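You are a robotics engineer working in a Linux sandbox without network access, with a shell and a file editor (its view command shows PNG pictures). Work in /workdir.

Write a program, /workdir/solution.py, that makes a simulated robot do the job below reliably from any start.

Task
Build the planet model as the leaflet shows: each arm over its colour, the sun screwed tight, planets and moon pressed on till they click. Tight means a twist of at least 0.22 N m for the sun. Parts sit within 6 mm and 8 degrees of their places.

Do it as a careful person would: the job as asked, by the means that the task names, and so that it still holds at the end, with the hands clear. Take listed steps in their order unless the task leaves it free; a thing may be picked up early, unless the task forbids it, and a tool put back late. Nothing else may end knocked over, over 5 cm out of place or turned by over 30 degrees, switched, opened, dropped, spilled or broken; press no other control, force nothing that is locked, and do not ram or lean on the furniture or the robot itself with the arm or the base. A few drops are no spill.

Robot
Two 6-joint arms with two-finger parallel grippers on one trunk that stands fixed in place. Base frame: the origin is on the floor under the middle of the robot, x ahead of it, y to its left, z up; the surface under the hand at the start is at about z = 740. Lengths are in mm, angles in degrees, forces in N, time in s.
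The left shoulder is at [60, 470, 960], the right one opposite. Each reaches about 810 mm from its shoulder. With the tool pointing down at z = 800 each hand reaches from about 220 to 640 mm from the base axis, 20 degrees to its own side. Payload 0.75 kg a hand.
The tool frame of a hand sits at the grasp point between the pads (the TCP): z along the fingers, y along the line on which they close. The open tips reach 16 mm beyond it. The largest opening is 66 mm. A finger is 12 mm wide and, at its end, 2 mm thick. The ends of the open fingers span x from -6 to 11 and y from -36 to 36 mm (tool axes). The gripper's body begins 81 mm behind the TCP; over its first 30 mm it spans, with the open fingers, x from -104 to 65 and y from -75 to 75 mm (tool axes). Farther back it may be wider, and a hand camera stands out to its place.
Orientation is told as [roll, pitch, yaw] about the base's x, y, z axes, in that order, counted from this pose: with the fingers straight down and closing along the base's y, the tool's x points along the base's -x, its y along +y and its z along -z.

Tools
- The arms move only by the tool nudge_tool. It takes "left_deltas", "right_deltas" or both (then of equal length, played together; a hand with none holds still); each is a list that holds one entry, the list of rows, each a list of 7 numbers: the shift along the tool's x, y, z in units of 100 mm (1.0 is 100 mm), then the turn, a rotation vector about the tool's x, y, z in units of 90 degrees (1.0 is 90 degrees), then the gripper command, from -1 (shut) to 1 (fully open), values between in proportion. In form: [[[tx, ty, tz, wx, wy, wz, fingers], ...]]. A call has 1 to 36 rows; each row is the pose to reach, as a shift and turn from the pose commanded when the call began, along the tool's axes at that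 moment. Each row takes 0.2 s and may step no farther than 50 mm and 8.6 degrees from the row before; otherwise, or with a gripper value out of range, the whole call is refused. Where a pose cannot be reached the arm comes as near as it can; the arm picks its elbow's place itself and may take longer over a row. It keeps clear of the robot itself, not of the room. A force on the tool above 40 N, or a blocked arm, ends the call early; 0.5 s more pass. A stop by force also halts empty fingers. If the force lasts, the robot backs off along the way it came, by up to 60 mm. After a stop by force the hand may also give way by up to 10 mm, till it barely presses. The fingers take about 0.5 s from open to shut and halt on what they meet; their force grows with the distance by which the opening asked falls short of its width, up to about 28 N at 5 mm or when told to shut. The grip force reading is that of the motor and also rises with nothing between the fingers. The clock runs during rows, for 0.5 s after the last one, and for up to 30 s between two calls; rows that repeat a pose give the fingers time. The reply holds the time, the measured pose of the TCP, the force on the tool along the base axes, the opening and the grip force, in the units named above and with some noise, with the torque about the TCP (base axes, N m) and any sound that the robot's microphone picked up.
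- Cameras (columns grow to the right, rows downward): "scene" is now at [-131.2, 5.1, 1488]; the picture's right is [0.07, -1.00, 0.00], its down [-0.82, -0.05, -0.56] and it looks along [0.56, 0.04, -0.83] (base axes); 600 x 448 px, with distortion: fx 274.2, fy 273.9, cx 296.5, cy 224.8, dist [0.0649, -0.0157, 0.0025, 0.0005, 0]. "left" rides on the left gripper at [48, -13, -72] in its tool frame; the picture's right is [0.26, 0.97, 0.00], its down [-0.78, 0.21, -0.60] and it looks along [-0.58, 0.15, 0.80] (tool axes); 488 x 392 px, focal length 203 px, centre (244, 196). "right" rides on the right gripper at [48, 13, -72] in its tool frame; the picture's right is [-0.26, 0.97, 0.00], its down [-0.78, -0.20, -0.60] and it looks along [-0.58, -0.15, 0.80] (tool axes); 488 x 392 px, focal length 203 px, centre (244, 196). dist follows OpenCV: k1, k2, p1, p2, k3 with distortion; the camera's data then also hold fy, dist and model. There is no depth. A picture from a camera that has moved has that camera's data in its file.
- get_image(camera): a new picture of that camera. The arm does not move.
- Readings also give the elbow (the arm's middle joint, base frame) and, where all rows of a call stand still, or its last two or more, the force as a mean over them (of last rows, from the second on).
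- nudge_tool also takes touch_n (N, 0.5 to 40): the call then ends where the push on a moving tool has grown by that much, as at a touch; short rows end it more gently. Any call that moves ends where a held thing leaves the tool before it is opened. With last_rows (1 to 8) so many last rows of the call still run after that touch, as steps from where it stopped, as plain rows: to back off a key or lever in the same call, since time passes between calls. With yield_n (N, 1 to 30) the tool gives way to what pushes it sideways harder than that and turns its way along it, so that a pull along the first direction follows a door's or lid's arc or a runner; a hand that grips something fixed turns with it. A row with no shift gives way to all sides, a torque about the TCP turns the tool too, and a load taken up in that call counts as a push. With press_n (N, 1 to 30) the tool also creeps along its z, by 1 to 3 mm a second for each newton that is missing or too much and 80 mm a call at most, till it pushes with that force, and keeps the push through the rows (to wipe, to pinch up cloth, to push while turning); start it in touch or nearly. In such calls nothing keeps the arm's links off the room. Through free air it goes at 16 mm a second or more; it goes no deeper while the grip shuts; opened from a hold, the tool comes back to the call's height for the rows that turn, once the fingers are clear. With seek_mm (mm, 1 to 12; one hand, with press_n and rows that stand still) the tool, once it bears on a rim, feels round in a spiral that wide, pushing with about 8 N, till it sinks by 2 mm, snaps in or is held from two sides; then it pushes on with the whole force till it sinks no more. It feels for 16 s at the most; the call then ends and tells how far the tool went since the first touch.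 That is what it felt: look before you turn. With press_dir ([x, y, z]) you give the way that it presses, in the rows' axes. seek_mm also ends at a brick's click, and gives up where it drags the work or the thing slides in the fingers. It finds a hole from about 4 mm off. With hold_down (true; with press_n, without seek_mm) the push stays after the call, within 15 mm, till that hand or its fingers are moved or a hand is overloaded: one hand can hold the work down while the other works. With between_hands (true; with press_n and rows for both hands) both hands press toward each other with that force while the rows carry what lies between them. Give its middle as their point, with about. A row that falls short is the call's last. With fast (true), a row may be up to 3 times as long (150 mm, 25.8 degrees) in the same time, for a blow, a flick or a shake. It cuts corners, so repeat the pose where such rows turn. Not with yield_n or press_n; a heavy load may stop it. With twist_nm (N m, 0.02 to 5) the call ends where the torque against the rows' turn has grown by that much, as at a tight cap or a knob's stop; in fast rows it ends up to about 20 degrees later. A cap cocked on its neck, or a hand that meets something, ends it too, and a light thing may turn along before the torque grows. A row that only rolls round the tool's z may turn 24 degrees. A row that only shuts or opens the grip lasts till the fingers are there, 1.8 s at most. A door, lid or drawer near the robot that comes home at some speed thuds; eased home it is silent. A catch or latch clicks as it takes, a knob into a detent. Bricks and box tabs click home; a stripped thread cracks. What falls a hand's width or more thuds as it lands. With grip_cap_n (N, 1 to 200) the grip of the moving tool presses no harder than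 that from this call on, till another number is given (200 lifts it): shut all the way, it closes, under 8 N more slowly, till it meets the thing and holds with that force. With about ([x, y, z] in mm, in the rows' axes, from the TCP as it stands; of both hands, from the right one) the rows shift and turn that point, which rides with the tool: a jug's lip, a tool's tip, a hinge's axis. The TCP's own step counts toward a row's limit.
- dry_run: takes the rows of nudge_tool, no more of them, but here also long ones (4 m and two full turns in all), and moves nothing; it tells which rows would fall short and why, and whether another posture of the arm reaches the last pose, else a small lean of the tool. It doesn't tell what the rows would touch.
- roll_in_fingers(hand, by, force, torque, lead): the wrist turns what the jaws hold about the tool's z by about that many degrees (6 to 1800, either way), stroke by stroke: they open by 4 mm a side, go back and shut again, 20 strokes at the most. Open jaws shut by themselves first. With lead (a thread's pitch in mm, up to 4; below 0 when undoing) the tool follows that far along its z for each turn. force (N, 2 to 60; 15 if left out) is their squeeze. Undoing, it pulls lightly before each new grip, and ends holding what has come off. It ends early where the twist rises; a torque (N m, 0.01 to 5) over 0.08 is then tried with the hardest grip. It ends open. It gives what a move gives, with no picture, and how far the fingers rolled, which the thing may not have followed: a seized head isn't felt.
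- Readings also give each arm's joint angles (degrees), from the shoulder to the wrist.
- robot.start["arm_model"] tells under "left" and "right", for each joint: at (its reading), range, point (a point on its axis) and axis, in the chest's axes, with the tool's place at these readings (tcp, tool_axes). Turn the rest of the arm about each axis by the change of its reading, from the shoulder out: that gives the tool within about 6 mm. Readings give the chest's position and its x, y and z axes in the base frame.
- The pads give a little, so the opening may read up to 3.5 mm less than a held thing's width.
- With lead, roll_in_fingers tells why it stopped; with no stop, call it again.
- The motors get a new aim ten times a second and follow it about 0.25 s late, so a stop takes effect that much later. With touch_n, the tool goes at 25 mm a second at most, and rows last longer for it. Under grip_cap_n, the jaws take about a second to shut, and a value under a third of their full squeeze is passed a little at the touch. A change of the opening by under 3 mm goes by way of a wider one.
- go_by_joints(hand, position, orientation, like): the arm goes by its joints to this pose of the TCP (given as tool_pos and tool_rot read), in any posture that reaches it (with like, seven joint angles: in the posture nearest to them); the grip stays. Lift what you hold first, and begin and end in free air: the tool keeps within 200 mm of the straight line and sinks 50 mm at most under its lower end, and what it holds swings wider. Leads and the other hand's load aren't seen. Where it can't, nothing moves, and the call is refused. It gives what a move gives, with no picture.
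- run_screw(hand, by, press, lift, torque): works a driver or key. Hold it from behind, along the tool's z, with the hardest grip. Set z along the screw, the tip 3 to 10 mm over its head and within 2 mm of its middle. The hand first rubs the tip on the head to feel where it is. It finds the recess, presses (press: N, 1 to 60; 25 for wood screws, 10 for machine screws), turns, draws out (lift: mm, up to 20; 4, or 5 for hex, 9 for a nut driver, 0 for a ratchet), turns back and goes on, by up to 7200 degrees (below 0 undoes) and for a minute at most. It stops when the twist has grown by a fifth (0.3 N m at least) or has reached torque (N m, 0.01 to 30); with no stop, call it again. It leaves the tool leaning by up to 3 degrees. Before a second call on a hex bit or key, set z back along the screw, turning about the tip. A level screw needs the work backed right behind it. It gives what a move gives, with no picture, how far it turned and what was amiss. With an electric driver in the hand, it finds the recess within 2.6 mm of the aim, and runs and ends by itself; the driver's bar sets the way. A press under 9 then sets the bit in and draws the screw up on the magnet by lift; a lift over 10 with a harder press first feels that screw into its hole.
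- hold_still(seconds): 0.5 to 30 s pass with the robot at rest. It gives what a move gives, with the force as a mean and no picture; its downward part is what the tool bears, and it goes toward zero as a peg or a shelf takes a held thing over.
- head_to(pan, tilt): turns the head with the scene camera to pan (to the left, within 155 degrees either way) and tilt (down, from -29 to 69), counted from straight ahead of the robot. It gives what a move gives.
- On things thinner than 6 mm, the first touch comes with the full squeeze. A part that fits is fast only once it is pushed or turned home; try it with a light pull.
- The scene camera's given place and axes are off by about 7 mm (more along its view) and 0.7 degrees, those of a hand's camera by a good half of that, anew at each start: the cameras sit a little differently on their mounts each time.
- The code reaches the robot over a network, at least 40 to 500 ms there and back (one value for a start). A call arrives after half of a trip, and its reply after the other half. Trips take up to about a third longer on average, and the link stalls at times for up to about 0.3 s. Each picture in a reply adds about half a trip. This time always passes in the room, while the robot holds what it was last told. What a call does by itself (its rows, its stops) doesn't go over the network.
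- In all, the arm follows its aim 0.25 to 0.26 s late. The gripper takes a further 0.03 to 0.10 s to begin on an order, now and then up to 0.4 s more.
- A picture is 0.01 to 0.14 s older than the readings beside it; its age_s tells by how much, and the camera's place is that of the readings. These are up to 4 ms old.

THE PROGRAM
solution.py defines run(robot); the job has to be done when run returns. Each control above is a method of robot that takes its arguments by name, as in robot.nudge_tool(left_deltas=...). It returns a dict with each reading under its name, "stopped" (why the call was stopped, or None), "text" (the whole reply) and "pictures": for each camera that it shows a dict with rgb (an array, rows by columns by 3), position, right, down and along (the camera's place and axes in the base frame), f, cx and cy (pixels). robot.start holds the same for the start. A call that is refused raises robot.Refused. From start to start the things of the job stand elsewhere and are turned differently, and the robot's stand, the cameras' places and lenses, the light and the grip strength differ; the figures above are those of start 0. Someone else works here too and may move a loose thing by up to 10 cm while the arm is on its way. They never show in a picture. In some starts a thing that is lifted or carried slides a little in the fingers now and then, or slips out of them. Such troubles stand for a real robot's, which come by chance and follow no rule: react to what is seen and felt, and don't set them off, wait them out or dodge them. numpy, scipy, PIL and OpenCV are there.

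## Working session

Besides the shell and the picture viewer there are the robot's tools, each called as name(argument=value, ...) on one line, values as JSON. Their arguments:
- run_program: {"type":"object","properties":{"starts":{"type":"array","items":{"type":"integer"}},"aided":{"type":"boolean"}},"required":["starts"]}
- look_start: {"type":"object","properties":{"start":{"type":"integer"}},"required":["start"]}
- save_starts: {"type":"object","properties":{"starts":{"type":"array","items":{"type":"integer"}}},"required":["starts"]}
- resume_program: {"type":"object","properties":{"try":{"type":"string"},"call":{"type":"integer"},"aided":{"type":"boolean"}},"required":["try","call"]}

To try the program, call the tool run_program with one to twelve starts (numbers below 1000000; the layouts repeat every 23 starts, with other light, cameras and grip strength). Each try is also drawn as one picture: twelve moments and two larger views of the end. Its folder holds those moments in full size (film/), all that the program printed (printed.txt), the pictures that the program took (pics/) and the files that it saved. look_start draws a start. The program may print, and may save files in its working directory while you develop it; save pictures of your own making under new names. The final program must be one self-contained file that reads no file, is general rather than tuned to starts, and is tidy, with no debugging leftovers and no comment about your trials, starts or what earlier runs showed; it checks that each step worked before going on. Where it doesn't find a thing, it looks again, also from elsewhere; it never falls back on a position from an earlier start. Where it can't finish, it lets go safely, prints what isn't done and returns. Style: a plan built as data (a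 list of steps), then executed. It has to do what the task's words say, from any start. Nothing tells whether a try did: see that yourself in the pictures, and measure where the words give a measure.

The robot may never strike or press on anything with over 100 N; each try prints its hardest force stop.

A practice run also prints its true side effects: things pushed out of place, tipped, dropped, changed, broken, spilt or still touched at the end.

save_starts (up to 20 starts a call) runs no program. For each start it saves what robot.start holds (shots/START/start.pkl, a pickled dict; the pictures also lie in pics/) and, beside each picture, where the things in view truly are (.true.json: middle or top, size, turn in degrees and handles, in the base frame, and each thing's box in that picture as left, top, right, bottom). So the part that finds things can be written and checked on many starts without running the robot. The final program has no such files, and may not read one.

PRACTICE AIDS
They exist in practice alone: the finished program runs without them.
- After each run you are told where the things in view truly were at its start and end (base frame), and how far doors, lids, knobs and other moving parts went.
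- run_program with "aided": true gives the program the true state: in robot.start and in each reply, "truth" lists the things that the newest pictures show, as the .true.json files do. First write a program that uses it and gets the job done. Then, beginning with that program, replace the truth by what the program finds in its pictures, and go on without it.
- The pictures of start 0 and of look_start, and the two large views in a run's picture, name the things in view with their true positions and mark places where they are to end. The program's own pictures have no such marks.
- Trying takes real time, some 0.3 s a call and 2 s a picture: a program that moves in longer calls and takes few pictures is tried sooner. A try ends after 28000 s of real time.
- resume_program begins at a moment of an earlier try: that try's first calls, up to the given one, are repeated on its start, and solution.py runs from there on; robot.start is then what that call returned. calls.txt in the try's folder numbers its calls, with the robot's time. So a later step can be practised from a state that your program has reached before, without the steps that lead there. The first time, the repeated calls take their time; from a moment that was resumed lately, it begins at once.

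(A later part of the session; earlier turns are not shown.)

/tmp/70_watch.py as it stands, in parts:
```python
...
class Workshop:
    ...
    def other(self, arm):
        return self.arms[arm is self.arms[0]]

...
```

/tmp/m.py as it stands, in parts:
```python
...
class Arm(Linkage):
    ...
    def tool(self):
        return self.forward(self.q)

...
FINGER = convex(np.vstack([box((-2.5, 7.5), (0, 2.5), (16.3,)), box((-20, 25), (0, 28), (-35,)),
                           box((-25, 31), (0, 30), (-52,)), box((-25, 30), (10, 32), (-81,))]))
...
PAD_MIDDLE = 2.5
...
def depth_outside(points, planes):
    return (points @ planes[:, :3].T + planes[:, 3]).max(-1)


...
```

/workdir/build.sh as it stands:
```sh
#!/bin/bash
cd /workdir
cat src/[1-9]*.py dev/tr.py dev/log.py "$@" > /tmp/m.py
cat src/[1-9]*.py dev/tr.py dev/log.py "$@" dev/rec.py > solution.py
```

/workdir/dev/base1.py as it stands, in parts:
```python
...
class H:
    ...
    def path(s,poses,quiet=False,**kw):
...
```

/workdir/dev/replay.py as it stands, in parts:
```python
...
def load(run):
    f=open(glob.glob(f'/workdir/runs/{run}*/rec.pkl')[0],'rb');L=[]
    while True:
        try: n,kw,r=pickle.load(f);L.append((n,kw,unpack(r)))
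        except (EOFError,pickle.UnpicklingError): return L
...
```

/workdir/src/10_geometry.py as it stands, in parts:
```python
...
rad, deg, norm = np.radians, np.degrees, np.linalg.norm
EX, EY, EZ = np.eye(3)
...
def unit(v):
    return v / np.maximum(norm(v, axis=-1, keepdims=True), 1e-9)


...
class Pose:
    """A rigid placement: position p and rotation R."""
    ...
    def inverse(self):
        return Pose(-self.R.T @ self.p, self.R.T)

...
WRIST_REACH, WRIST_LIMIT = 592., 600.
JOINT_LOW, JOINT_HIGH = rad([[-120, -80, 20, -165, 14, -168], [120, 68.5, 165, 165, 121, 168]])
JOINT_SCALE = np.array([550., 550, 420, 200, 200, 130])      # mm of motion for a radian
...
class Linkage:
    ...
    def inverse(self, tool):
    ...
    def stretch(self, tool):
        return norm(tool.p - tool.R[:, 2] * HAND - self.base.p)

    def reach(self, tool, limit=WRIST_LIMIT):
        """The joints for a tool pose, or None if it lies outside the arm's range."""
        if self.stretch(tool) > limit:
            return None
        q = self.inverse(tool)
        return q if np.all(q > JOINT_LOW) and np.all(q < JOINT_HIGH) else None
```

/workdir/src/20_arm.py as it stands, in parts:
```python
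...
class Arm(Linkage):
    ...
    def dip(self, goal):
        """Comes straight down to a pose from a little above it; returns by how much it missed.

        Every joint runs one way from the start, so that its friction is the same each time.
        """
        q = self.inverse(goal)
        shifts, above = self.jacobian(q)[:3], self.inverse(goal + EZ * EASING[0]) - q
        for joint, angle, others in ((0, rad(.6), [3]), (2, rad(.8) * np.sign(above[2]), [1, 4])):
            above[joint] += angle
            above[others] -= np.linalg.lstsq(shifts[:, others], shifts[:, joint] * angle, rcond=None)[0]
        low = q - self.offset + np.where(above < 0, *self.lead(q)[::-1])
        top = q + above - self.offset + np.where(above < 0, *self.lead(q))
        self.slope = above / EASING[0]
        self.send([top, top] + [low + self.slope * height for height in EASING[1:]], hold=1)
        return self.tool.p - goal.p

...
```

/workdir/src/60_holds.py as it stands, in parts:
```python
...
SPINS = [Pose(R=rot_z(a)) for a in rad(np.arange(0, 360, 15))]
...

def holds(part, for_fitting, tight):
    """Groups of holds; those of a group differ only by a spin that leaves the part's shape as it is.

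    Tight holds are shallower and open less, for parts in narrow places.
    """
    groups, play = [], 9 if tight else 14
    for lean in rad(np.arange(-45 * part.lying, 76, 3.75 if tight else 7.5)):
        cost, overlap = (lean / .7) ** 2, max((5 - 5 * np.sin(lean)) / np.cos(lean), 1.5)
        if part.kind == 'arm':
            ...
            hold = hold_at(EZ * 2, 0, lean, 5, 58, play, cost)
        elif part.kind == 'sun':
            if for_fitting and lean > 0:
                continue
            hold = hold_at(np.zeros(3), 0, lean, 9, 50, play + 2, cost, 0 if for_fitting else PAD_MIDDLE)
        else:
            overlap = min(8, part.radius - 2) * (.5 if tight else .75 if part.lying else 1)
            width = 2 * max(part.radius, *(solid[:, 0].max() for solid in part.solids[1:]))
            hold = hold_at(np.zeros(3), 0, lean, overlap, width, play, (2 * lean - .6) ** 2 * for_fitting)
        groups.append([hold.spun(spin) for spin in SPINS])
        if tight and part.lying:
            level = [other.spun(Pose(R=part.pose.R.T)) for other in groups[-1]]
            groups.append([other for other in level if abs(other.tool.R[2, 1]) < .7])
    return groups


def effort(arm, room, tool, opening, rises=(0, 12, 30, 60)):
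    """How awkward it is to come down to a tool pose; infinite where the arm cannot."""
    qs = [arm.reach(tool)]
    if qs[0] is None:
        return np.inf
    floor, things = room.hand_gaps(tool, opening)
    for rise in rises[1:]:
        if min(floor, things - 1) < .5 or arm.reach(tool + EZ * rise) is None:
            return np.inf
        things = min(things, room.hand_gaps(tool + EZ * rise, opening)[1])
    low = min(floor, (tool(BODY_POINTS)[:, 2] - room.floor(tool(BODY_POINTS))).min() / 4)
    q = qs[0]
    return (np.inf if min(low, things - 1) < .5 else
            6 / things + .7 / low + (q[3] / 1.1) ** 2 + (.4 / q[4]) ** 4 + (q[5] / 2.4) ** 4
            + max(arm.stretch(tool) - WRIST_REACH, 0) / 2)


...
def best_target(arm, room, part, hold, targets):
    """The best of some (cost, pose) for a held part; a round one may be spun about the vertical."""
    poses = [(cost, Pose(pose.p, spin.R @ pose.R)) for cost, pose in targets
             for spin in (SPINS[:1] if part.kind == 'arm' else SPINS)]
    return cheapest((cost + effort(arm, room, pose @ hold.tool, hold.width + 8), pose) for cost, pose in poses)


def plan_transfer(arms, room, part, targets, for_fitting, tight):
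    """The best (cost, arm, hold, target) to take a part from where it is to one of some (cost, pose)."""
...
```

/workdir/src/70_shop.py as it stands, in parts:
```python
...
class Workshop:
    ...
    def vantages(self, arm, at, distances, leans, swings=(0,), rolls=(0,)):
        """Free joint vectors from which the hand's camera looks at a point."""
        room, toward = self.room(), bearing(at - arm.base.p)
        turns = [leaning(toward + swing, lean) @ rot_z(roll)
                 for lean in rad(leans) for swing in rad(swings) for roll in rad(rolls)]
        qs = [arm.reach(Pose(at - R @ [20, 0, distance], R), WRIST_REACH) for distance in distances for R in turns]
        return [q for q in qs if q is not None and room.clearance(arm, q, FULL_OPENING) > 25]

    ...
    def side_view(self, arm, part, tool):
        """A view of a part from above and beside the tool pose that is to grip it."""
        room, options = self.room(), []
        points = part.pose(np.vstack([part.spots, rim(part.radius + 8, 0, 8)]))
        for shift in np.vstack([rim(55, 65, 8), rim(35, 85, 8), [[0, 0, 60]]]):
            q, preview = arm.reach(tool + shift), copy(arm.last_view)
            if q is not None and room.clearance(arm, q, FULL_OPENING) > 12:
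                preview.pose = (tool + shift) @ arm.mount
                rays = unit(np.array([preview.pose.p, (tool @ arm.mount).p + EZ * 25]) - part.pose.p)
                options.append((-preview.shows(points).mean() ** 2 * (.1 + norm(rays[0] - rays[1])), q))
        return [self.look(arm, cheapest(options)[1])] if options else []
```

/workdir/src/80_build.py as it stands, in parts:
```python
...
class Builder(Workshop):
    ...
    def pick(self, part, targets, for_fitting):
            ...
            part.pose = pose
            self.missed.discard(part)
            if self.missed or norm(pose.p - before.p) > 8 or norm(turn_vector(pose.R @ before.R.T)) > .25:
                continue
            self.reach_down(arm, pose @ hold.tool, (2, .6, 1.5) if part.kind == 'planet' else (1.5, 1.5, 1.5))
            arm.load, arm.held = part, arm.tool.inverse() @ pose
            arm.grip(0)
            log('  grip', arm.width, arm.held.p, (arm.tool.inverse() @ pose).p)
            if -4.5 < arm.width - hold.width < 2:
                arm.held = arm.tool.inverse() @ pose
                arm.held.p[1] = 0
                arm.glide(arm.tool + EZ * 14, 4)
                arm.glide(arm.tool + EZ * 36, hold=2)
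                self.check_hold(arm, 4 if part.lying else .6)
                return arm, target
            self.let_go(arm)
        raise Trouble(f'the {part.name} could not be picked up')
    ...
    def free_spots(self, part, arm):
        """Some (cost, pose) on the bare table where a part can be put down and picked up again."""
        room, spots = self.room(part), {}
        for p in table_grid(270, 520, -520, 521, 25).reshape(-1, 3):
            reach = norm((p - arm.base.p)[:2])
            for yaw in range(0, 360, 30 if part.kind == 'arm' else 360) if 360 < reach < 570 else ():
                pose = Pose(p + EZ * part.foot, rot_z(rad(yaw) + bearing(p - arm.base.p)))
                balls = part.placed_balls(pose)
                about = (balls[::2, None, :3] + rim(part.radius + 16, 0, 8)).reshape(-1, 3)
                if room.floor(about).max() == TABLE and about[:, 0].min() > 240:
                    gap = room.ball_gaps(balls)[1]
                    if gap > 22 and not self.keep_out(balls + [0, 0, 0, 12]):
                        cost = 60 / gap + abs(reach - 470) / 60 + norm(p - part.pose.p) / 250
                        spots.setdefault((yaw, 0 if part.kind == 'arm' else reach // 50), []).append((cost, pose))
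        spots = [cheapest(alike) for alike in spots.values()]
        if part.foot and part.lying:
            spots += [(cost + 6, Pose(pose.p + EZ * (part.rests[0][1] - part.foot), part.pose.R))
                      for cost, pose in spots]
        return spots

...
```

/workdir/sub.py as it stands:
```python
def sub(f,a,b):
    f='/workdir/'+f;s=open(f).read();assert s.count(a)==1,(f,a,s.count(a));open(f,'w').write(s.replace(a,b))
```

```bash
cd /workdir && cat > t37.py <<'E'
from ds import *
import glob,os
seen=set()
for d in sorted(glob.glob('runs/0[12]*')):
    if not os.path.exists(d+'/rec.pkl'): continue
    f=open(d+'/rec.pkl','rb');i=0;mx=-99;mn=99
    while True:
        try: n,kw,r=pickle.load(f)
        except Exception: break
        if isinstance(r,str): print(d,i,'REFUSED',r[:200])
        elif n=='nudge_tool':
            for s in('left','right'): mx=max(mx,r[s+'_joint angles'][1]);mn=min(mn,abs(r[s+'_joint angles'][5]))
            if r['stopped'] or 'reach' in r['text']:
                s='left' if 'left_deltas' in kw else 'right'
                print(d,i,r['stopped'],[l[:260] for l in r['text'].split('\n') if 'reach' in l][:1],r[s+'_joint angles'])
        i+=1
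    print(d,'max shoulder',mx,'min pitch',mn)
E
python3 t37.py | cut -c1-420 | tail -40
python3 - <<'E'
import json,glob,numpy as np
for l in range(23):
    T={}
    for f in glob.glob(f'/workdir/shots/{l}/pics/*.true.json'):
        J=json.load(open(f))
        for t in J['things'] if isinstance(J,dict) else J: T[t['name']]=t
    print(l,[(k,t['centre'],t['tilt'],round(d)) for k,t in T.items() if any(w in k for w in('planet','moon','sun','collar')) and (d:=np.hypot(t['centre'][0]-60,abs(t['centre'][1])-470))>670])
E
```

```text
runs/012_start10 max shoulder 51.4 min pitch 20.6
runs/012_start18 max shoulder 47.5 min pitch 23.5
runs/012_start3 max shoulder 52.8 min pitch 34.4
runs/014_start24 max shoulder 63.2 min pitch 19.3
runs/014_start29 max shoulder 56.6 min pitch 18.7
runs/014_start34 max shoulder 64.4 min pitch 15.4
runs/014_start42 max shoulder 66.7 min pitch 19.3
runs/015_start0 152 None ["right hand out of reach, approached as far as the arm can: row 1 (row 1: the arm would meet the robot's body; short by 18.0 mm and 7.0 degrees)"] [96.5, 33.6, 0.0, 101.0, -66.3, 63.0, -22.5]
runs/015_start0 max shoulder 59.7 min pitch 26.2
runs/015_start24 119 None ["right hand out of reach, approached as far as the arm can: row 7 (row 7: the arm would meet the robot's body; short by 5.0 mm and 2.0 degrees)"] [81.9, 16.3, 0.0, 129.6, -81.7, 44.7, -24.3]
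runs/015_start24 max shoulder 65.2 min pitch 19.5
runs/015_start25 156 None ["right hand out of reach, approached as far as the arm can: row 2 (row 2: the arm would meet the robot's body; short by 14.0 mm and 6.0 degrees)"] [95.6, 32.7, 0.0, 98.9, -63.8, 62.4, -20.9]
runs/015_start25 max shoulder 63.0 min pitch 15.6
runs/015_start30 252 None ["left hand out of reach, approached as far as the arm can: row 15 (row 15: the arm would meet the robot's body; short by 11.0 mm and 10.0 degrees)"] [53.8, 7.9, 0.0, 131.2, 38.4, 35.9, 152.3]
runs/015_start30 max shoulder 62.2 min pitch 18.9
runs/016_start0 max shoulder 17.8 min pitch 64.3
runs/017_start7 max shoulder 22.9 min pitch 64.3
runs/018_start0 max shoulder 59.8 min pitch 23.5
runs/018_start24 max shoulder 65.1 min pitch 19.1
runs/018_start25 max shoulder 63.5 min pitch 16.1
runs/018_start30 max shoulder 54.3 min pitch 18.9
runs/019_start25 max shoulder 47.1 min pitch 53.2
runs/020_start25 max shoulder 47.3 min pitch 85.5
runs/021_start25 41 stopped in row 15 (right hand): the torque grew by the amount asked; the commanded pose is now the measured one [] [62.0, 51.4, 0.0, 48.5, -0.8, 85.4, 54.6]
runs/021_start25 max shoulder 51.4 min pitch 84.5
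runs/022_start25 83 stopped in row 20 (right hand): the torque grew by the amount asked; the commanded pose is now the measured one [] [61.8, 46.6, 0.0, 48.0, -1.1, 86.5, 13.1]
runs/022_start25 max shoulder 46.8 min pitch 84.3
runs/023_start25 max shoulder 51.1 min pitch 38.8
runs/024_start25 121 stopped in row 7 (right hand): the force on the tool passed its limit at 40 N (the readings are from after the stop); the commanded pose is now the measured one [] [48.0, 20.7, 0.0, 130.7, -17.7, 16.9, 78.1]
runs/024_start25 max shoulder 59.5 min pitch 16.9
runs/025_start25 max shoulder 33.8 min pitch 68.8
runs/026_start25 142 None ['right hand out of reach, approached as far as the arm can: row 3 (row 3: the arm is stretched; short by 24.0 mm and 1.0 degrees)'] [46.5, 60.1, 0.0, 14.8, -3.7, 107.8, -1.0]
runs/026_start25 max shoulder 62.1 min pitch 32.1
runs/027_start25 max shoulder 28.8 min pitch 47.2
runs/028_start25 max shoulder 66.8 min pitch 32.0
runs/029_start49 max shoulder 65.3 min pitch 20.2
runs/029_start51 max shoulder 65.8 min pitch 24.6
runs/029_start56 max shoulder 65.2 min pitch 20.2
runs/029_start64 max shoulder 67.2 min pitch 26.2
0 []
1 [('orange planet', [716.0, -146.0, 764.0], 0, 732), ('blue planet', [664.0, -154.0, 754.0], 0, 682)]
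2 []
3 [('brass collar', [678.0, 193.0, 747.0], 0, 677), ('orange planet', [642.0, 5.0, 758.0], 61, 745)]
4 [('blue planet', [653.0, 110.0, 754.0], 0, 694)]
5 []
6 []
7 []
8 [('brass collar', [687.0, 149.0, 747.0], 0, 704), ('blue planet', [691.0, -187.0, 754.0], 0, 692)]
9 []
10 []
11 [('white moon', [676.0, -104.0, 750.0], 0, 717)]
12 []
13 []
14 []
15 [('brass collar', [685.0, 227.0, 747.0], 0, 671)]
16 [('green planet', [629.0, -70.0, 754.0], 2, 696)]
17 [('brass collar', [745.0, 293.0, 747.0], 0, 707), ('orange planet', [648.0, 42.0, 764.0], 0, 727)]
18 []
19 [('brass collar', [662.0, 84.0, 747.0], 0, 715)]
20 []
21 [('brass collar', [691.0, 194.0, 747.0], 0, 689)]
22 []
```

```bash
cd /workdir && python3 - <<'E'
from sub import sub
f='src/10_geometry.py'
sub(f,"rad([[-120, -80, 20, -165, 14, -168], [120, 68.5, 165, 165, 121, 168]])","rad([[-120, -80, 20, -165, 6, -168], [120, 69.2, 165, 165, 121, 168]])")
sub(f,'''    def reach(self, tool, limit=WRIST_LIMIT):
        """The joints for a tool pose, or None if it lies outside the arm's range."""
        if self.stretch(tool) > limit:
            return None
        q = self.inverse(tool)
        return q if np.all(q > JOINT_LOW) and np.all(q < JOINT_HIGH) else None
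''','''    def reach(self, tool, easily=False):
        """The joints for a tool pose, or None if it lies outside the arm's range."""
        if self.stretch(tool) > (WRIST_REACH if easily else WRIST_LIMIT):
            return None
        q = self.inverse(tool)
        return q if np.all(q > JOINT_LOW) and np.all(q < JOINT_HIGH) and q[4] > easily * rad(14) else None
''')
sub('src/70_shop.py',"R), WRIST_REACH) for distance","R), True) for distance")
sub('src/70_shop.py',"arm.reach(tool + shift), copy","arm.reach(tool + shift, True), copy")
sub('src/20_arm.py',"((0, rad(.6), [3]), (2,","((0, min(rad(.6), q[4] / 40), [3]), (2,")
f='src/60_holds.py'
sub(f,"(.4 / q[4]) ** 4","(.38 / q[4]) ** 3")
sub(f,"+ max(arm.stretch(tool) - WRIST_REACH, 0) / 2)","+ max(arm.stretch(tool) - WRIST_REACH, 0) / 2 + 4 * max(deg(q[1]) - 67.5, 0) ** 2)")
sub(f,"width, play, (2 * lean - .6) ** 2 * for_fitting)","width, play, (2 * lean - .6) ** 2 * for_fitting,\n                           PAD_MIDDLE + 2.5 * (tight and lean > .7))")
sub(f,'''    """The best of some (cost, pose) for a held part; a round one may be spun about the vertical."""
    poses = [(cost, Pose(pose.p, spin.R @ pose.R)) for cost, pose in targets
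             for spin in (SPINS[:1] if part.kind == 'arm' else SPINS)]
''','''    """The best of some (cost, pose) for a held part; a round one may be spun about the vertical.

    A planet that is to stay lying is best stood up next if its socket points away from the arm.
    """
    poses = [(cost + 4 * unit((pose.p - arm.base.p) * [1, 1, 0]) @ spin.R @ pose.R[:, 2], Pose(pose.p, spin.R @ pose.R))
             for cost, pose in targets for spin in (SPINS[:1] if part.kind == 'arm' else SPINS)]
''')
sub('src/80_build.py',"(cost + 6, Pose(pose.p + EZ","(cost + 14, Pose(pose.p + EZ")
E
./build.sh
export OMP_NUM_THREADS=1 OPENBLAS_NUM_THREADS=1; timeout 570 python3 sim.py "[49,51]" "range(6)" .7 > v/a.txt 2>&1 & timeout 570 python3 sim.py "[56,64]" "range(6)" .7 > v/b.txt 2>&1; wait; cat v/a.txt v/b.txt | sed 's/{.*}//'; grep "plan orange pl" v/sim_49_*.txt
```

```text
49 0 7s robot 987s picks 20 maxcost 39.1  [] The planet model is built.
49 1 4s robot 777s picks 14 maxcost 4.7  ['While trying to press on the orange planet: the orange planet is out o'] Not done: press on the orange planet; press on the red plane
49 2 9s robot 926s picks 20 maxcost 40.9  [] The planet model is built.
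49 3 8s robot 967s picks 20 maxcost 39.0  [] The planet model is built.
49 4 7s robot 953s picks 20 maxcost 39.2  [] The planet model is built.
49 5 6s robot 765s picks 15 maxcost 7.6  ['While trying to press on the orange planet: the orange planet is out o'] Not done: press on the orange planet; press on the red plane
51 0 11s robot 985s picks 21 maxcost 11.2  [] The planet model is built.
51 1 7s robot 948s picks 20 maxcost 8.1  [] The planet model is built.
51 2 8s robot 970s picks 21 maxcost 8.3  [] The planet model is built.
51 3 7s robot 931s picks 20 maxcost 8.3  [] The planet model is built.
51 4 9s robot 943s picks 20 maxcost 10.4  [] The planet model is built.
51 5 8s robot 972s picks 21 maxcost 8.3  [] The planet model is built.
56 0 10s robot 1036s picks 23 maxcost 6.2  [] The planet model is built.
56 1 13s robot 1015s picks 23 maxcost 9.6  [] The planet model is built.
56 2 13s robot 1064s picks 24 maxcost 15.7  [] The planet model is built.
56 3 11s robot 1072s picks 23 maxcost 17.0  [] The planet model is built.
56 4 19s robot 1280s picks 27 maxcost 18.0  [] The planet model is built.
56 5 12s robot 1070s picks 23 maxcost 6.2  [] The planet model is built.
64 0 10s robot 971s picks 21 maxcost 7.2  [] The planet model is built.
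64 1 13s robot 1126s picks 22 maxcost 18.1  [] The planet model is built.
64 2 11s robot 1043s picks 22 maxcost 5.9  [] The planet model is built.
64 3 10s robot 993s picks 22 maxcost 18.4  [] The planet model is built.
64 4 11s robot 1004s picks 21 maxcost 10.0  [] The planet model is built.
64 5 8s robot 968s picks 20 maxcost 7.3  [] The planet model is built.
v/sim_49_0.txt:   5 plan orange planet left 39.1 [-37.  69.  47. -40.  11.  44.] [-38.  62.  62. -20. 109. 160.] lean 110
v/sim_49_0.txt:   6 plan orange planet left 4.5 [-49.  23. 124.   5.  18. -63.] [-34.  61.  56. -24. 101. -30.] lean 45
v/sim_49_0.txt:   6 plan orange planet left 2.6 [-32.  46.  83. -33.  74. 135.] [-52.  51.  48. -23.  50.  39.] lean 38
v/sim_49_2.txt:  18 plan orange planet left 40.9 [-37.  69.  47. -40.  11.  44.] [-38.  62.  62. -20. 109. 160.] lean 96
v/sim_49_2.txt:  20 plan orange planet left 7.5 [-49.  27. 113.   5.  37. -53.] [-33.  66.  49. -29. 108.   3.] lean 52
v/sim_49_2.txt:  20 plan orange planet left 2.6 [-32.  46.  83. -33.  74. 135.] [-52.  51.  48. -23.  50.  39.] lean 38
v/sim_49_3.txt:  27 plan orange planet left 39.0 [-37.  69.  47. -40.  11.  44.] [-29.  63.  59. -37. 102. 143.] lean 110
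v/sim_49_3.txt:  28 plan orange planet left 3.6 [ -49.   30.  110.   18.   29. -103.] [-34.  61.  56. -24. 101. -30.] lean 45
v/sim_49_3.txt:  28 plan orange planet left 2.6 [-32.  46.  83. -33.  74. 135.] [-52.  51.  48. -23.  50.  39.] lean 38
v/sim_49_4.txt:  34 plan orange planet left 39.2 [-37.  69.  47. -40.  11.  44.] [-38.  62.  62. -20. 109. 160.] lean 109
v/sim_49_4.txt:  35 plan orange planet left 4.6 [-49.  23. 124.   7.  19. -68.] [-34.  61.  56. -24. 101. -30.] lean 45
v/sim_49_4.txt:  35 plan orange planet left 2.6 [-32.  46.  83. -33.  74. 135.] [-52.  51.  48. -23.  50.  39.] lean 38
```

```bash
cd /workdir && python3 - <<'E'
from sub import sub
f='src/60_holds.py'
sub(f,"if abs(other.tool.R[2, 1]) < .7])","if clears_socket(part, other)])")
sub(f,'''def holds(part,''','''def clears_socket(part, hold):
    x, y, z = hold.tool.inverse()(part.balls[1, :3])
    return depth_outside(np.array([x, abs(y) - part.radius, z]), FINGER[0]) > part.balls[1, 3] + 1


def holds(part,''')
sub('src/80_build.py',"if -4.5 < arm.width - hold.width < 2:","if 2 * part.radius - 4.5 < arm.width < hold.width + 2:")
E
./build.sh
export OMP_NUM_THREADS=1 OPENBLAS_NUM_THREADS=1; timeout 570 python3 sim.py "[49]" "range(8)" .7 > v/a.txt 2>&1 & timeout 570 python3 sim.py "[64]" "range(4)" .7 > v/b.txt 2>&1; wait; cat v/a.txt v/b.txt | sed 's/{.*}//'; cp -r src /tmp/src_031; free -m
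```

```text
49 0 8s robot 1002s picks 21 maxcost 39.1  [] The planet model is built.
49 1 7s robot 950s picks 19 maxcost 40.2  [] The planet model is built.
49 2 9s robot 926s picks 20 maxcost 40.9  [] The planet model is built.
49 3 7s robot 965s picks 20 maxcost 39.0  [] The planet model is built.
49 4 7s robot 953s picks 20 maxcost 39.2  [] The planet model is built.
49 5 9s robot 935s picks 20 maxcost 40.8  [] The planet model is built.
49 6 9s robot 947s picks 20 maxcost 39.7  [] The planet model is built.
49 7 5s robot 861s picks 18 maxcost 24.2  [] The planet model is built.
64 0 9s robot 971s picks 21 maxcost 7.2  [] The planet model is built.
64 1 11s robot 1134s picks 23 maxcost 19.4  [] The planet model is built.
64 2 10s robot 1043s picks 22 maxcost 5.9  [] The planet model is built.
64 3 9s robot 994s picks 22 maxcost 20.0  [] The planet model is built.
               total        used        free      shared  buff/cache   available
Mem:            3984         357        3285          13         569        3627
Swap:              0           0           0
```

run_program(starts=[70,72,79,80,82,86,87,88], aided=true)

```text
start 70: the program ran to its end; ended at 540 s after 272 calls; force stops 0; side effects: none; picture: runs/031_start70/film.png
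truly, at the start (base frame, mm): star dial middle [575.0, -20.0, 802.0], turned -90.0 degrees; yellow arm middle [563.0, 320.0, 799.0], turned 0.0 degrees; orange arm middle [420.0, 330.0, 785.0], turned 68.0 degrees; red arm middle [394.0, 124.0, 785.0], turned -10.0 degrees; blue arm middle [346.0, -96.0, 780.0], turned -16.0 degrees; green arm middle [774.0, 267.0, 772.0], turned -89.0 degrees; grey arm middle [547.0, 264.0, 774.0], turned 143.0 degrees; planet ring middle [570.0, -300.0, 757.0], turned -90.0 degrees; brass collar middle [348.0, 212.0, 747.0], turned 151.0 degrees; yellow planet middle [532.0, -223.0, 767.0], turned 154.0 degrees; orange planet middle [716.0, -146.0, 764.0], turned -17.0 degrees; red planet middle [505.0, -154.0, 752.0], turned -54.0 degrees; blue planet middle [664.0, -154.0, 754.0], turned 101.0 degrees; white moon middle [660.0, -336.0, 756.0], turned -129.0 degrees; green planet middle [463.0, -185.0, 760.0], turned -3.0 degrees; grey planet middle [388.0, -469.0, 751.0], turned -84.0 degrees
truly, at the end (base frame, mm): star dial middle [336.0, -9.0, 802.0], turned -90.0 degrees; yellow arm middle [404.0, -47.0, 820.0], turned -30.0 degrees; orange arm middle [281.0, 23.0, 825.0], turned 150.0 degrees; red arm middle [381.0, 18.0, 836.0], turned 30.0 degrees; blue arm middle [289.0, -36.0, 844.0], turned -150.0 degrees; green arm middle [774.0, 267.0, 772.0], turned -89.0 degrees; grey arm middle [547.0, 263.0, 774.0], turned 143.0 degrees; planet ring middle [570.0, -300.0, 757.0], turned -90.0 degrees; brass collar middle [348.0, 212.0, 747.0], turned 151.0 degrees; yellow planet middle [532.0, -223.0, 767.0], turned 154.0 degrees; orange planet middle [716.0, -146.0, 764.0], turned -17.0 degrees; red planet middle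 [505.0, -154.0, 752.0], turned -54.0 degrees; blue planet middle [664.0, -154.0, 754.0], turned 101.0 degrees; green planet middle [463.0, -185.0, 760.0], turned -3.0 degrees; grey planet middle [388.0, -469.0, 751.0], turned -84.0 degrees; sun middle [630.0, -458.0, 773.0], turned -94.0 degrees
While trying to put on the green arm: the green arm is out of reach.
While trying to put on the green arm: the green arm is out of reach.
While trying to put on the green arm: the green arm is out of reach.
While trying to put on the green arm: the green arm is out of reach.
Not done: put on the green arm; put on the grey arm; put on the brass collar; screw the sun tight; press on the green planet; press on the grey planet; press on the moon; press on the blue planet; press on the yellow planet; press on the orange planet; press on the red planet; lay the ring on the yellow planet.

start 72: the program ran to its end; ended at 1351 s after 686 calls; force stops 0; side effects: none; picture: runs/031_start72/film.png
truly, at the start (base frame, mm): star dial middle [450.0, 23.0, 802.0], turned 69.0 degrees; yellow arm middle [513.0, 370.0, 799.0], turned 0.0 degrees; orange arm middle [323.0, 332.0, 785.0], turned -56.0 degrees; red arm middle [486.0, 330.0, 791.0], turned 0.0 degrees; blue arm middle [531.0, 198.0, 786.0], turned -174.0 degrees; green arm middle [376.0, 517.0, 772.0], turned 83.0 degrees; grey arm middle [694.0, 310.0, 768.0], turned 52.0 degrees; planet ring middle [520.0, -250.0, 757.0], turned -90.0 degrees; brass collar middle [678.0, 193.0, 747.0], turned 102.0 degrees; yellow planet middle [340.0, -218.0, 761.0], turned -80.0 degrees; orange planet middle [642.0, 5.0, 758.0], turned -61.0 degrees; red planet middle [612.0, -186.0, 758.0], turned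 -111.0 degrees; blue planet middle [607.0, -234.0, 760.0], turned 74.0 degrees; white moon middle [581.0, -292.0, 756.0], turned -137.0 degrees; green planet middle [458.0, -232.0, 760.0], turned -93.0 degrees; grey planet middle [575.0, -392.0, 747.0], turned -34.0 degrees
truly, at the end (base frame, mm): star dial middle [329.0, -4.0, 802.0], turned 69.0 degrees; yellow arm middle [280.0, 56.0, 821.0], turned 129.0 degrees; orange arm middle [368.0, -53.0, 825.0], turned -51.0 degrees; red arm middle [279.0, -12.0, 837.0], turned -171.0 degrees; blue arm middle [381.0, 3.0, 844.0], turned 8.0 degrees; green arm middle [340.0, 24.0, 848.0], turned 68.0 degrees; grey arm middle [320.0, -25.0, 855.0], turned -113.0 degrees; planet ring middle [520.0, -250.0, 757.0], turned -90.0 degrees; brass collar middle [328.0, -4.0, 847.0], turned 102.0 degrees; yellow planet middle [228.0, 120.0, 888.0], turned 33.0 degrees; orange planet middle [642.0, 5.0, 758.0], turned -61.0 degrees; red planet middle [612.0, -186.0, 758.0], turned -111.0 degrees; blue planet middle [412.0, 8.0, 888.0], turned 52.0 degrees; white moon middle [439.0, 12.0, 888.0], turned -159.0 degrees; green planet middle [354.0, 57.0, 888.0], turned -115.0 degrees; grey planet middle [309.0, -50.0, 887.0], turned 108.0 degrees
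While trying to press on the orange planet: the orange planet is out of reach.
While trying to press on the orange planet: the orange planet is out of reach.
While trying to press on the orange planet: the orange planet is out of reach.
While trying to press on the orange planet: the orange planet is out of reach.
While recovering: the right arm stopped early (out of reach).
Not done: press on the orange planet; press on the red planet; lay the ring on the yellow planet.

start 79: the program ran to its end; ended at 1632 s after 823 calls; force stops 0; side effects: orrery moon on the floor; picture: runs/031_start79/film.png
truly, at the start (base frame, mm): star dial middle [536.0, -50.0, 802.0], turned -83.0 degrees; yellow arm middle [513.0, 270.0, 799.0], turned 0.0 degrees; orange arm middle [362.0, -44.0, 785.0], turned -83.0 degrees; red arm middle [486.0, 230.0, 791.0], turned 0.0 degrees; blue arm middle [695.0, 297.0, 780.0], turned 57.0 degrees; green arm middle [447.0, 172.0, 778.0], turned -156.0 degrees; grey arm middle [379.0, 367.0, 768.0], turned 113.0 degrees; planet ring middle [520.0, -350.0, 757.0], turned -90.0 degrees; brass collar middle [614.0, 324.0, 753.0], turned -162.0 degrees; yellow planet middle [479.0, -552.0, 761.0], turned -113.0 degrees; orange planet middle [278.0, -465.0, 759.0], turned 102.0 degrees; red planet middle [445.0, -384.0, 758.0], turned -172.0 degrees; blue planet middle [675.0, -223.0, 754.0], turned -112.0 degrees; white moon middle [509.0, -203.0, 746.0], turned -163.0 degrees; green planet middle [287.0, -384.0, 754.0], turned 58.0 degrees; grey planet middle [568.0, -191.0, 751.0], turned 115.0 degrees
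truly, at the end (base frame, mm): star dial middle [322.0, -20.0, 802.0], turned -83.0 degrees; yellow arm middle [393.0, -50.0, 821.0], turned -23.0 degrees; orange arm middle [264.0, 4.0, 825.0], turned 157.0 degrees; red arm middle [362.0, 11.0, 837.0], turned 37.0 degrees; blue arm middle [279.0, -51.0, 844.0], turned -144.0 degrees; green arm middle [325.0, -50.0, 848.0], turned -84.0 degrees; grey arm middle [320.0, 3.0, 855.0], turned 96.0 degrees; planet ring middle [520.0, -350.0, 757.0], turned -90.0 degrees; brass collar middle [322.0, -19.0, 847.0], turned 53.0 degrees; yellow planet middle [479.0, -552.0, 761.0], turned -113.0 degrees; orange planet middle [278.0, -465.0, 759.0], turned 102.0 degrees; red planet middle [445.0, -384.0, 758.0], turned -172.0 degrees; blue planet middle [675.0, -223.0, 754.0], turned -112.0 degrees; green planet middle [329.0, -85.0, 888.0], turned 33.0 degrees; grey planet middle [317.0, 30.0, 887.0], turned -179.0 degrees; sun middle [322.0, -20.0, 887.0], turned -116.0 degrees
While trying to press on the moon: the right arm stopped early (out of reach).
While recovering: the right arm stopped early (out of reach).
While recovering: the right arm stopped early (out of reach).
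While recovering: the right arm stopped early (out of reach).
While recovering: the right arm stopped early (out of reach).
While trying to press on the moon: the white moon is not to be found.
While recovering: the right arm stopped early (out of reach).
While recovering: the right arm stopped early (out of reach).
While recovering: the right arm stopped early (out of reach).
While recovering: the right arm stopped early (out of reach).
While trying to press on the moon: the white moon is not to be found.
While recovering: the right arm stopped early (out of reach).
While recovering: the right arm stopped early (out of reach).
While recovering: the right arm stopped early (stopped in row 1 (right hand): the held thing left the tool; the commanded pose is now the measured one).
While trying to press on the moon: the white moon is not to be found.
Not done: press on the moon; press on the blue planet; press on the yellow planet; press on the orange planet; press on the red planet; lay the ring on the yellow planet.

start 80: the program ran to its end; ended at 1091 s after 629 calls; force stops 0; side effects: none; picture: runs/031_start80/film.png
truly, at the start (base frame, mm): star dial middle [543.0, 40.0, 802.0], turned -84.0 degrees; yellow arm middle [513.0, 370.0, 799.0], turned 0.0 degrees; orange arm middle [349.0, -20.0, 785.0], turned -92.0 degrees; red arm middle [486.0, 330.0, 791.0], turned 0.0 degrees; blue arm middle [353.0, 229.0, 780.0], turned 112.0 degrees; green arm middle [359.0, 377.0, 772.0], turned 143.0 degrees; grey arm middle [515.0, 219.0, 774.0], turned 135.0 degrees; planet ring middle [520.0, -250.0, 757.0], turned -90.0 degrees; brass collar middle [686.0, 335.0, 747.0], turned -178.0 degrees; yellow planet middle [589.0, -405.0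, 755.0], turned 46.0 degrees; orange planet middle [406.0, -430.0, 764.0], turned 164.0 degrees; red planet middle [465.0, -96.0, 752.0], turned 15.0 degrees; blue planet middle [438.0, -291.0, 760.0], turned -53.0 degrees; green planet middle [293.0, -195.0, 754.0], turned -131.0 degrees; grey planet middle [520.0, -163.0, 757.0], turned 87.0 degrees; sun middle [252.0, -267.0, 773.0], turned 91.0 degrees
truly, at the end (base frame, mm): star dial middle [331.0, 6.0, 802.0], turned -85.0 degrees; yellow arm middle [402.0, -26.0, 821.0], turned -24.0 degrees; orange arm middle [274.0, 32.0, 825.0], turned 156.0 degrees; red arm middle [372.0, 35.0, 837.0], turned 36.0 degrees; blue arm middle [288.0, -24.0, 844.0], turned -145.0 degrees; green arm middle [334.0, -25.0, 848.0], turned -86.0 degrees; grey arm middle [330.0, 28.0, 855.0], turned 94.0 degrees; planet ring middle [520.0, -250.0, 757.0], turned -90.0 degrees; brass collar middle [332.0, 6.0, 847.0], turned 124.0 degrees; yellow planet middle [589.0, -405.0, 755.0], turned 46.0 degrees; orange planet middle [406.0, -430.0, 764.0], turned 164.0 degrees; red planet middle [465.0, -96.0, 752.0], turned 15.0 degrees; blue planet middle [438.0, -291.0, 760.0], turned -53.0 degrees; white moon middle [220.0, -82.0, 746.0], turned -44.0 degrees; green planet middle [336.0, -60.0, 888.0], turned -112.0 degrees; grey planet middle [328.0, 56.0, 887.0], turned 92.0 degrees
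While trying to press on the moon: the white moon is not in its place.
While trying to press on the moon: the white moon is out of reach.
While trying to press on the moon: the white moon is out of reach.
While trying to press on the moon: the white moon is out of reach.
Not done: press on the moon; press on the blue planet; press on the yellow planet; press on the orange planet; press on the red planet; lay the ring on the yellow planet.

start 82: the program ran to its end; ended at 1392 s after 749 calls; force stops 0; side effects: none; picture: runs/031_start82/film.png
truly, at the start (base frame, mm): star dial middle [529.0, -6.0, 802.0], turned -90.0 degrees; yellow arm middle [513.0, 370.0, 799.0], turned 0.0 degrees; orange arm middle [498.0, 250.0, 791.0], turned 0.0 degrees; red arm middle [486.0, 330.0, 791.0], turned 0.0 degrees; blue arm middle [353.0, 309.0, 780.0], turned -81.0 degrees; green arm middle [466.0, 410.0, 778.0], turned 0.0 degrees; grey arm middle [339.0, 45.0, 768.0], turned 163.0 degrees; planet ring middle [520.0, -250.0, 757.0], turned -90.0 degrees; brass collar middle [622.0, 267.0, 753.0], turned 168.0 degrees; yellow planet middle [560.0, -389.0, 761.0], turned -4.0 degrees; orange planet middle [308.0, -185.0, 764.0], turned -37.0 degrees; red planet middle [476.0, -161.0, 758.0], turned 20.0 degrees; blue planet middle [515.0, -311.0, 760.0], turned -16.0 degrees; white moon middle [337.0, -258.0, 750.0], turned 22.0 degrees; green planet middle [644.0, -448.0, 749.0], turned -35.0 degrees; grey planet middle [566.0, -159.0, 757.0], turned -10.0 degrees
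truly, at the end (base frame, mm): star dial middle [344.0, -10.0, 802.0], turned -89.0 degrees; yellow arm middle [412.0, -47.0, 821.0], turned -29.0 degrees; orange arm middle [289.0, 20.0, 825.0], turned 151.0 degrees; red arm middle [387.0, 16.0, 837.0], turned 31.0 degrees; blue arm middle [298.0, -38.0, 844.0], turned -149.0 degrees; green arm middle [344.0, -41.0, 848.0], turned -90.0 degrees; grey arm middle [344.0, 12.0, 855.0], turned 90.0 degrees; planet ring middle [484.0, -87.0, 894.0], turned -75.0 degrees; brass collar middle [344.0, -11.0, 847.0], turned 109.0 degrees; yellow planet middle [484.0, -87.0, 888.0], turned 12.0 degrees; orange planet middle [230.0, 52.0, 888.0], turned 9.0 degrees; red planet middle [435.0, 45.0, 888.0], turned -70.0 degrees; blue planet middle [272.0, -53.0, 888.0], turned -91.0 degrees; white moon middle [248.0, -67.0, 888.0], turned -23.0 degrees; green planet middle [345.0, -76.0, 888.0], turned -157.0 degrees; grey planet middle [344.0, 40.0, 887.0], turned 81.0 degrees
The planet model is built.

start 86: the program ran to its end; ended at 1727 s after 755 calls; force stops 1, the hardest at 44 N; side effects: none; picture: runs/031_start86/film.png
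truly, at the start (base frame, mm): star dial middle [456.0, 30.0, 802.0], turned 112.0 degrees; yellow arm middle [513.0, 370.0, 799.0], turned 0.0 degrees; orange arm middle [498.0, 250.0, 791.0], turned 0.0 degrees; red arm middle [645.0, 178.0, 785.0], turned 79.0 degrees; blue arm middle [488.0, 210.0, 786.0], turned 0.0 degrees; green arm middle [384.0, 506.0, 772.0], turned 171.0 degrees; grey arm middle [388.0, 350.0, 768.0], turned -88.0 degrees; planet ring middle [520.0, -250.0, 757.0], turned -90.0 degrees; brass collar middle [745.0, 293.0, 747.0], turned -176.0 degrees; yellow planet middle [617.0, -365.0, 767.0], turned -82.0 degrees; orange planet middle [648.0, 42.0, 764.0], turned 23.0 degrees; red planet middle [309.0, -295.0, 752.0], turned 73.0 degrees; blue planet middle [441.0, -143.0, 760.0], turned -175.0 degrees; green planet middle [326.0, -377.0, 754.0], turned 3.0 degrees; grey planet middle [291.0, -186.0, 751.0], turned 164.0 degrees; sun middle [541.0, -153.0, 779.0], turned 55.0 degrees
truly, at the end (base frame, mm): star dial middle [360.0, -14.0, 802.0], turned 111.0 degrees; yellow arm middle [283.0, -2.0, 821.0], turned 171.0 degrees; orange arm middle [422.0, -24.0, 825.0], turned -9.0 degrees; red arm middle [328.0, -53.0, 837.0], turned -129.0 degrees; blue arm middle [393.0, 27.0, 844.0], turned 50.0 degrees; green arm middle [349.0, 15.0, 848.0], turned 110.0 degrees; grey arm middle [367.0, -35.0, 855.0], turned -70.0 degrees; planet ring middle [202.0, 11.0, 894.0], turned -61.0 degrees; brass collar middle [359.0, -14.0, 847.0], turned -140.0 degrees; yellow planet middle [202.0, 11.0, 888.0], turned 12.0 degrees; orange planet middle [488.0, -34.0, 888.0], turned -31.0 degrees; red planet middle [293.0, -96.0, 888.0],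 turned 108.0 degrees; blue planet middle [413.0, 51.0, 888.0], turned 145.0 degrees; white moon middle [430.0, 72.0, 888.0], turned -64.0 degrees; green planet middle [337.0, 48.0, 888.0], turned -22.0 degrees; grey planet middle [376.0, -61.0, 887.0], turned -161.0 degrees
While trying to put on the grey arm: the left arm stopped early (stopped in row 9 (left hand): the force on the tool passed its limit at 44 N (the readings are from after the stop); the commanded pose is now the measured one).
The planet model is built.

start 87: the program ran to its end; ended at 1543 s after 904 calls; force stops 0; side effects: none; picture: runs/031_start87/film.png
truly, at the start (base frame, mm): star dial middle [628.0, 72.0, 802.0], turned -83.0 degrees; yellow arm middle [563.0, 420.0, 799.0], turned 0.0 degrees; orange arm middle [548.0, 300.0, 791.0], turned 0.0 degrees; red arm middle [536.0, 380.0, 791.0], turned 0.0 degrees; blue arm middle [416.0, 201.0, 780.0], turned -88.0 degrees; green arm middle [347.0, 392.0, 772.0], turned -93.0 degrees; grey arm middle [508.0, 340.0, 774.0], turned 0.0 degrees; planet ring middle [570.0, -200.0, 757.0], turned -90.0 degrees; brass collar middle [581.0, 341.0, 753.0], turned 16.0 degrees; yellow planet middle [565.0, -352.0, 755.0], turned -162.0 degrees; orange planet middle [396.0, -60.0, 764.0], turned -94.0 degrees; red planet middle [451.0, -48.0, 752.0], turned 93.0 degrees; blue planet middle [371.0, -177.0, 749.0], turned 51.0 degrees; white moon middle [593.0, -127.0, 756.0], turned 128.0 degrees; green planet middle [442.0, -363.0, 754.0], turned -111.0 degrees; grey planet middle [704.0, -381.0, 751.0], turned 128.0 degrees
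truly, at the end (base frame, mm): star dial middle [340.0, 1.0, 802.0], turned -84.0 degrees; yellow arm middle [411.0, -30.0, 821.0], turned -23.0 degrees; orange arm middle [282.0, 26.0, 825.0], turned 157.0 degrees; red arm middle [381.0, 31.0, 837.0], turned 37.0 degrees; blue arm middle [297.0, -30.0, 844.0], turned -144.0 degrees; green arm middle [343.0, -30.0, 848.0], turned -85.0 degrees; grey arm middle [338.0, 23.0, 855.0], turned 95.0 degrees; planet ring middle [570.0, -200.0, 757.0], turned -90.0 degrees; brass collar middle [340.0, 1.0, 847.0], turned -67.0 degrees; yellow planet middle [487.0, -63.0, 888.0], turned -130.0 degrees; orange planet middle [216.0, 46.0, 889.0], turned -41.0 degrees; red planet middle [495.0, -511.0, 752.0], turned 55.0 degrees; blue planet middle [272.0, -48.0, 888.0], turned 112.0 degrees; white moon middle [250.0, -64.0, 888.0], turned -167.0 degrees; green planet middle [346.0, -65.0, 888.0], turned -135.0 degrees; grey planet middle [336.0, 51.0, 887.0], turned 119.0 degrees
While trying to press on the orange planet: the orange planet is not in its place.
While trying to press on the orange planet: the orange planet is not to be found.
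While trying to press on the orange planet: the orange planet is not to be found.
While trying to press on the orange planet: the orange planet is not to be found.
Not done: press on the orange planet; press on the red planet; lay the ring on the yellow planet.

start 88: the program ran to its end; ended at 1351 s after 677 calls; force stops 0; side effects: none; picture: runs/031_start88/film.png
truly, at the start (base frame, mm): star dial middle [522.0, 33.0, 802.0], turned -91.0 degrees; yellow arm middle [513.0, 370.0, 799.0], turned 0.0 degrees; orange arm middle [330.0, 278.0, 785.0], turned 77.0 degrees; red arm middle [486.0, 330.0, 791.0], turned 0.0 degrees; blue arm middle [488.0, 210.0, 786.0], turned 0.0 degrees; green arm middle [390.0, 442.0, 772.0], turned -130.0 degrees; grey arm middle [298.0, 98.0, 768.0], turned -4.0 degrees; planet ring middle [520.0, -250.0, 757.0], turned -90.0 degrees; brass collar middle [662.0, 84.0, 747.0], turned -21.0 degrees; yellow planet middle [458.0, -401.0, 761.0], turned -95.0 degrees; orange planet middle [522.0, -136.0, 770.0], turned 116.0 degrees; red planet middle [586.0, -316.0, 758.0], turned -137.0 degrees; blue planet middle [335.0, -294.0, 754.0], turned -12.0 degrees; green planet middle [575.0, -118.0, 754.0], turned 155.0 degrees; grey planet middle [625.0, -418.0, 751.0], turned -28.0 degrees; sun middle [347.0, -162.0, 773.0], turned -94.0 degrees
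truly, at the end (base frame, mm): star dial middle [341.0, -11.0, 802.0], turned -91.0 degrees; yellow arm middle [407.0, -51.0, 821.0], turned -31.0 degrees; orange arm middle [287.0, 21.0, 825.0], turned 149.0 degrees; red arm middle [385.0, 13.0, 837.0], turned 29.0 degrees; blue arm middle [294.0, -37.0, 844.0], turned -152.0 degrees; green arm middle [340.0, -42.0, 848.0], turned -92.0 degrees; grey arm middle [342.0, 11.0, 855.0], turned 88.0 degrees; planet ring middle [521.0, -247.0, 757.0], turned -90.0 degrees; brass collar middle [341.0, -11.0, 847.0], turned 9.0 degrees; yellow planet middle [458.0, -401.0, 761.0], turned -95.0 degrees; orange planet middle [522.0, -132.0, 770.0], turned 117.0 degrees; red planet middle [587.0, -312.0, 758.0], turned -136.0 degrees; blue planet middle [335.0, -294.0, 754.0], turned -12.0 degrees; white moon middle [508.0, -444.0, 750.0], turned 164.0 degrees; green planet middle [402.0, -67.0, 774.0], turned -150.0 degrees; grey planet middle [625.0, -418.0, 751.0], turned -28.0 degrees
While trying to press on the green planet: the green planet is not in its place.
While trying to press on the green planet: the green planet is not to be found.
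While trying to press on the green planet: the green planet is not to be found.
While trying to press on the green planet: the green planet is not to be found.
Not done: press on the green planet; press on the grey planet; press on the moon; press on the blue planet; press on the yellow planet; press on the orange planet; press on the red planet; lay the ring on the yellow planet.
```

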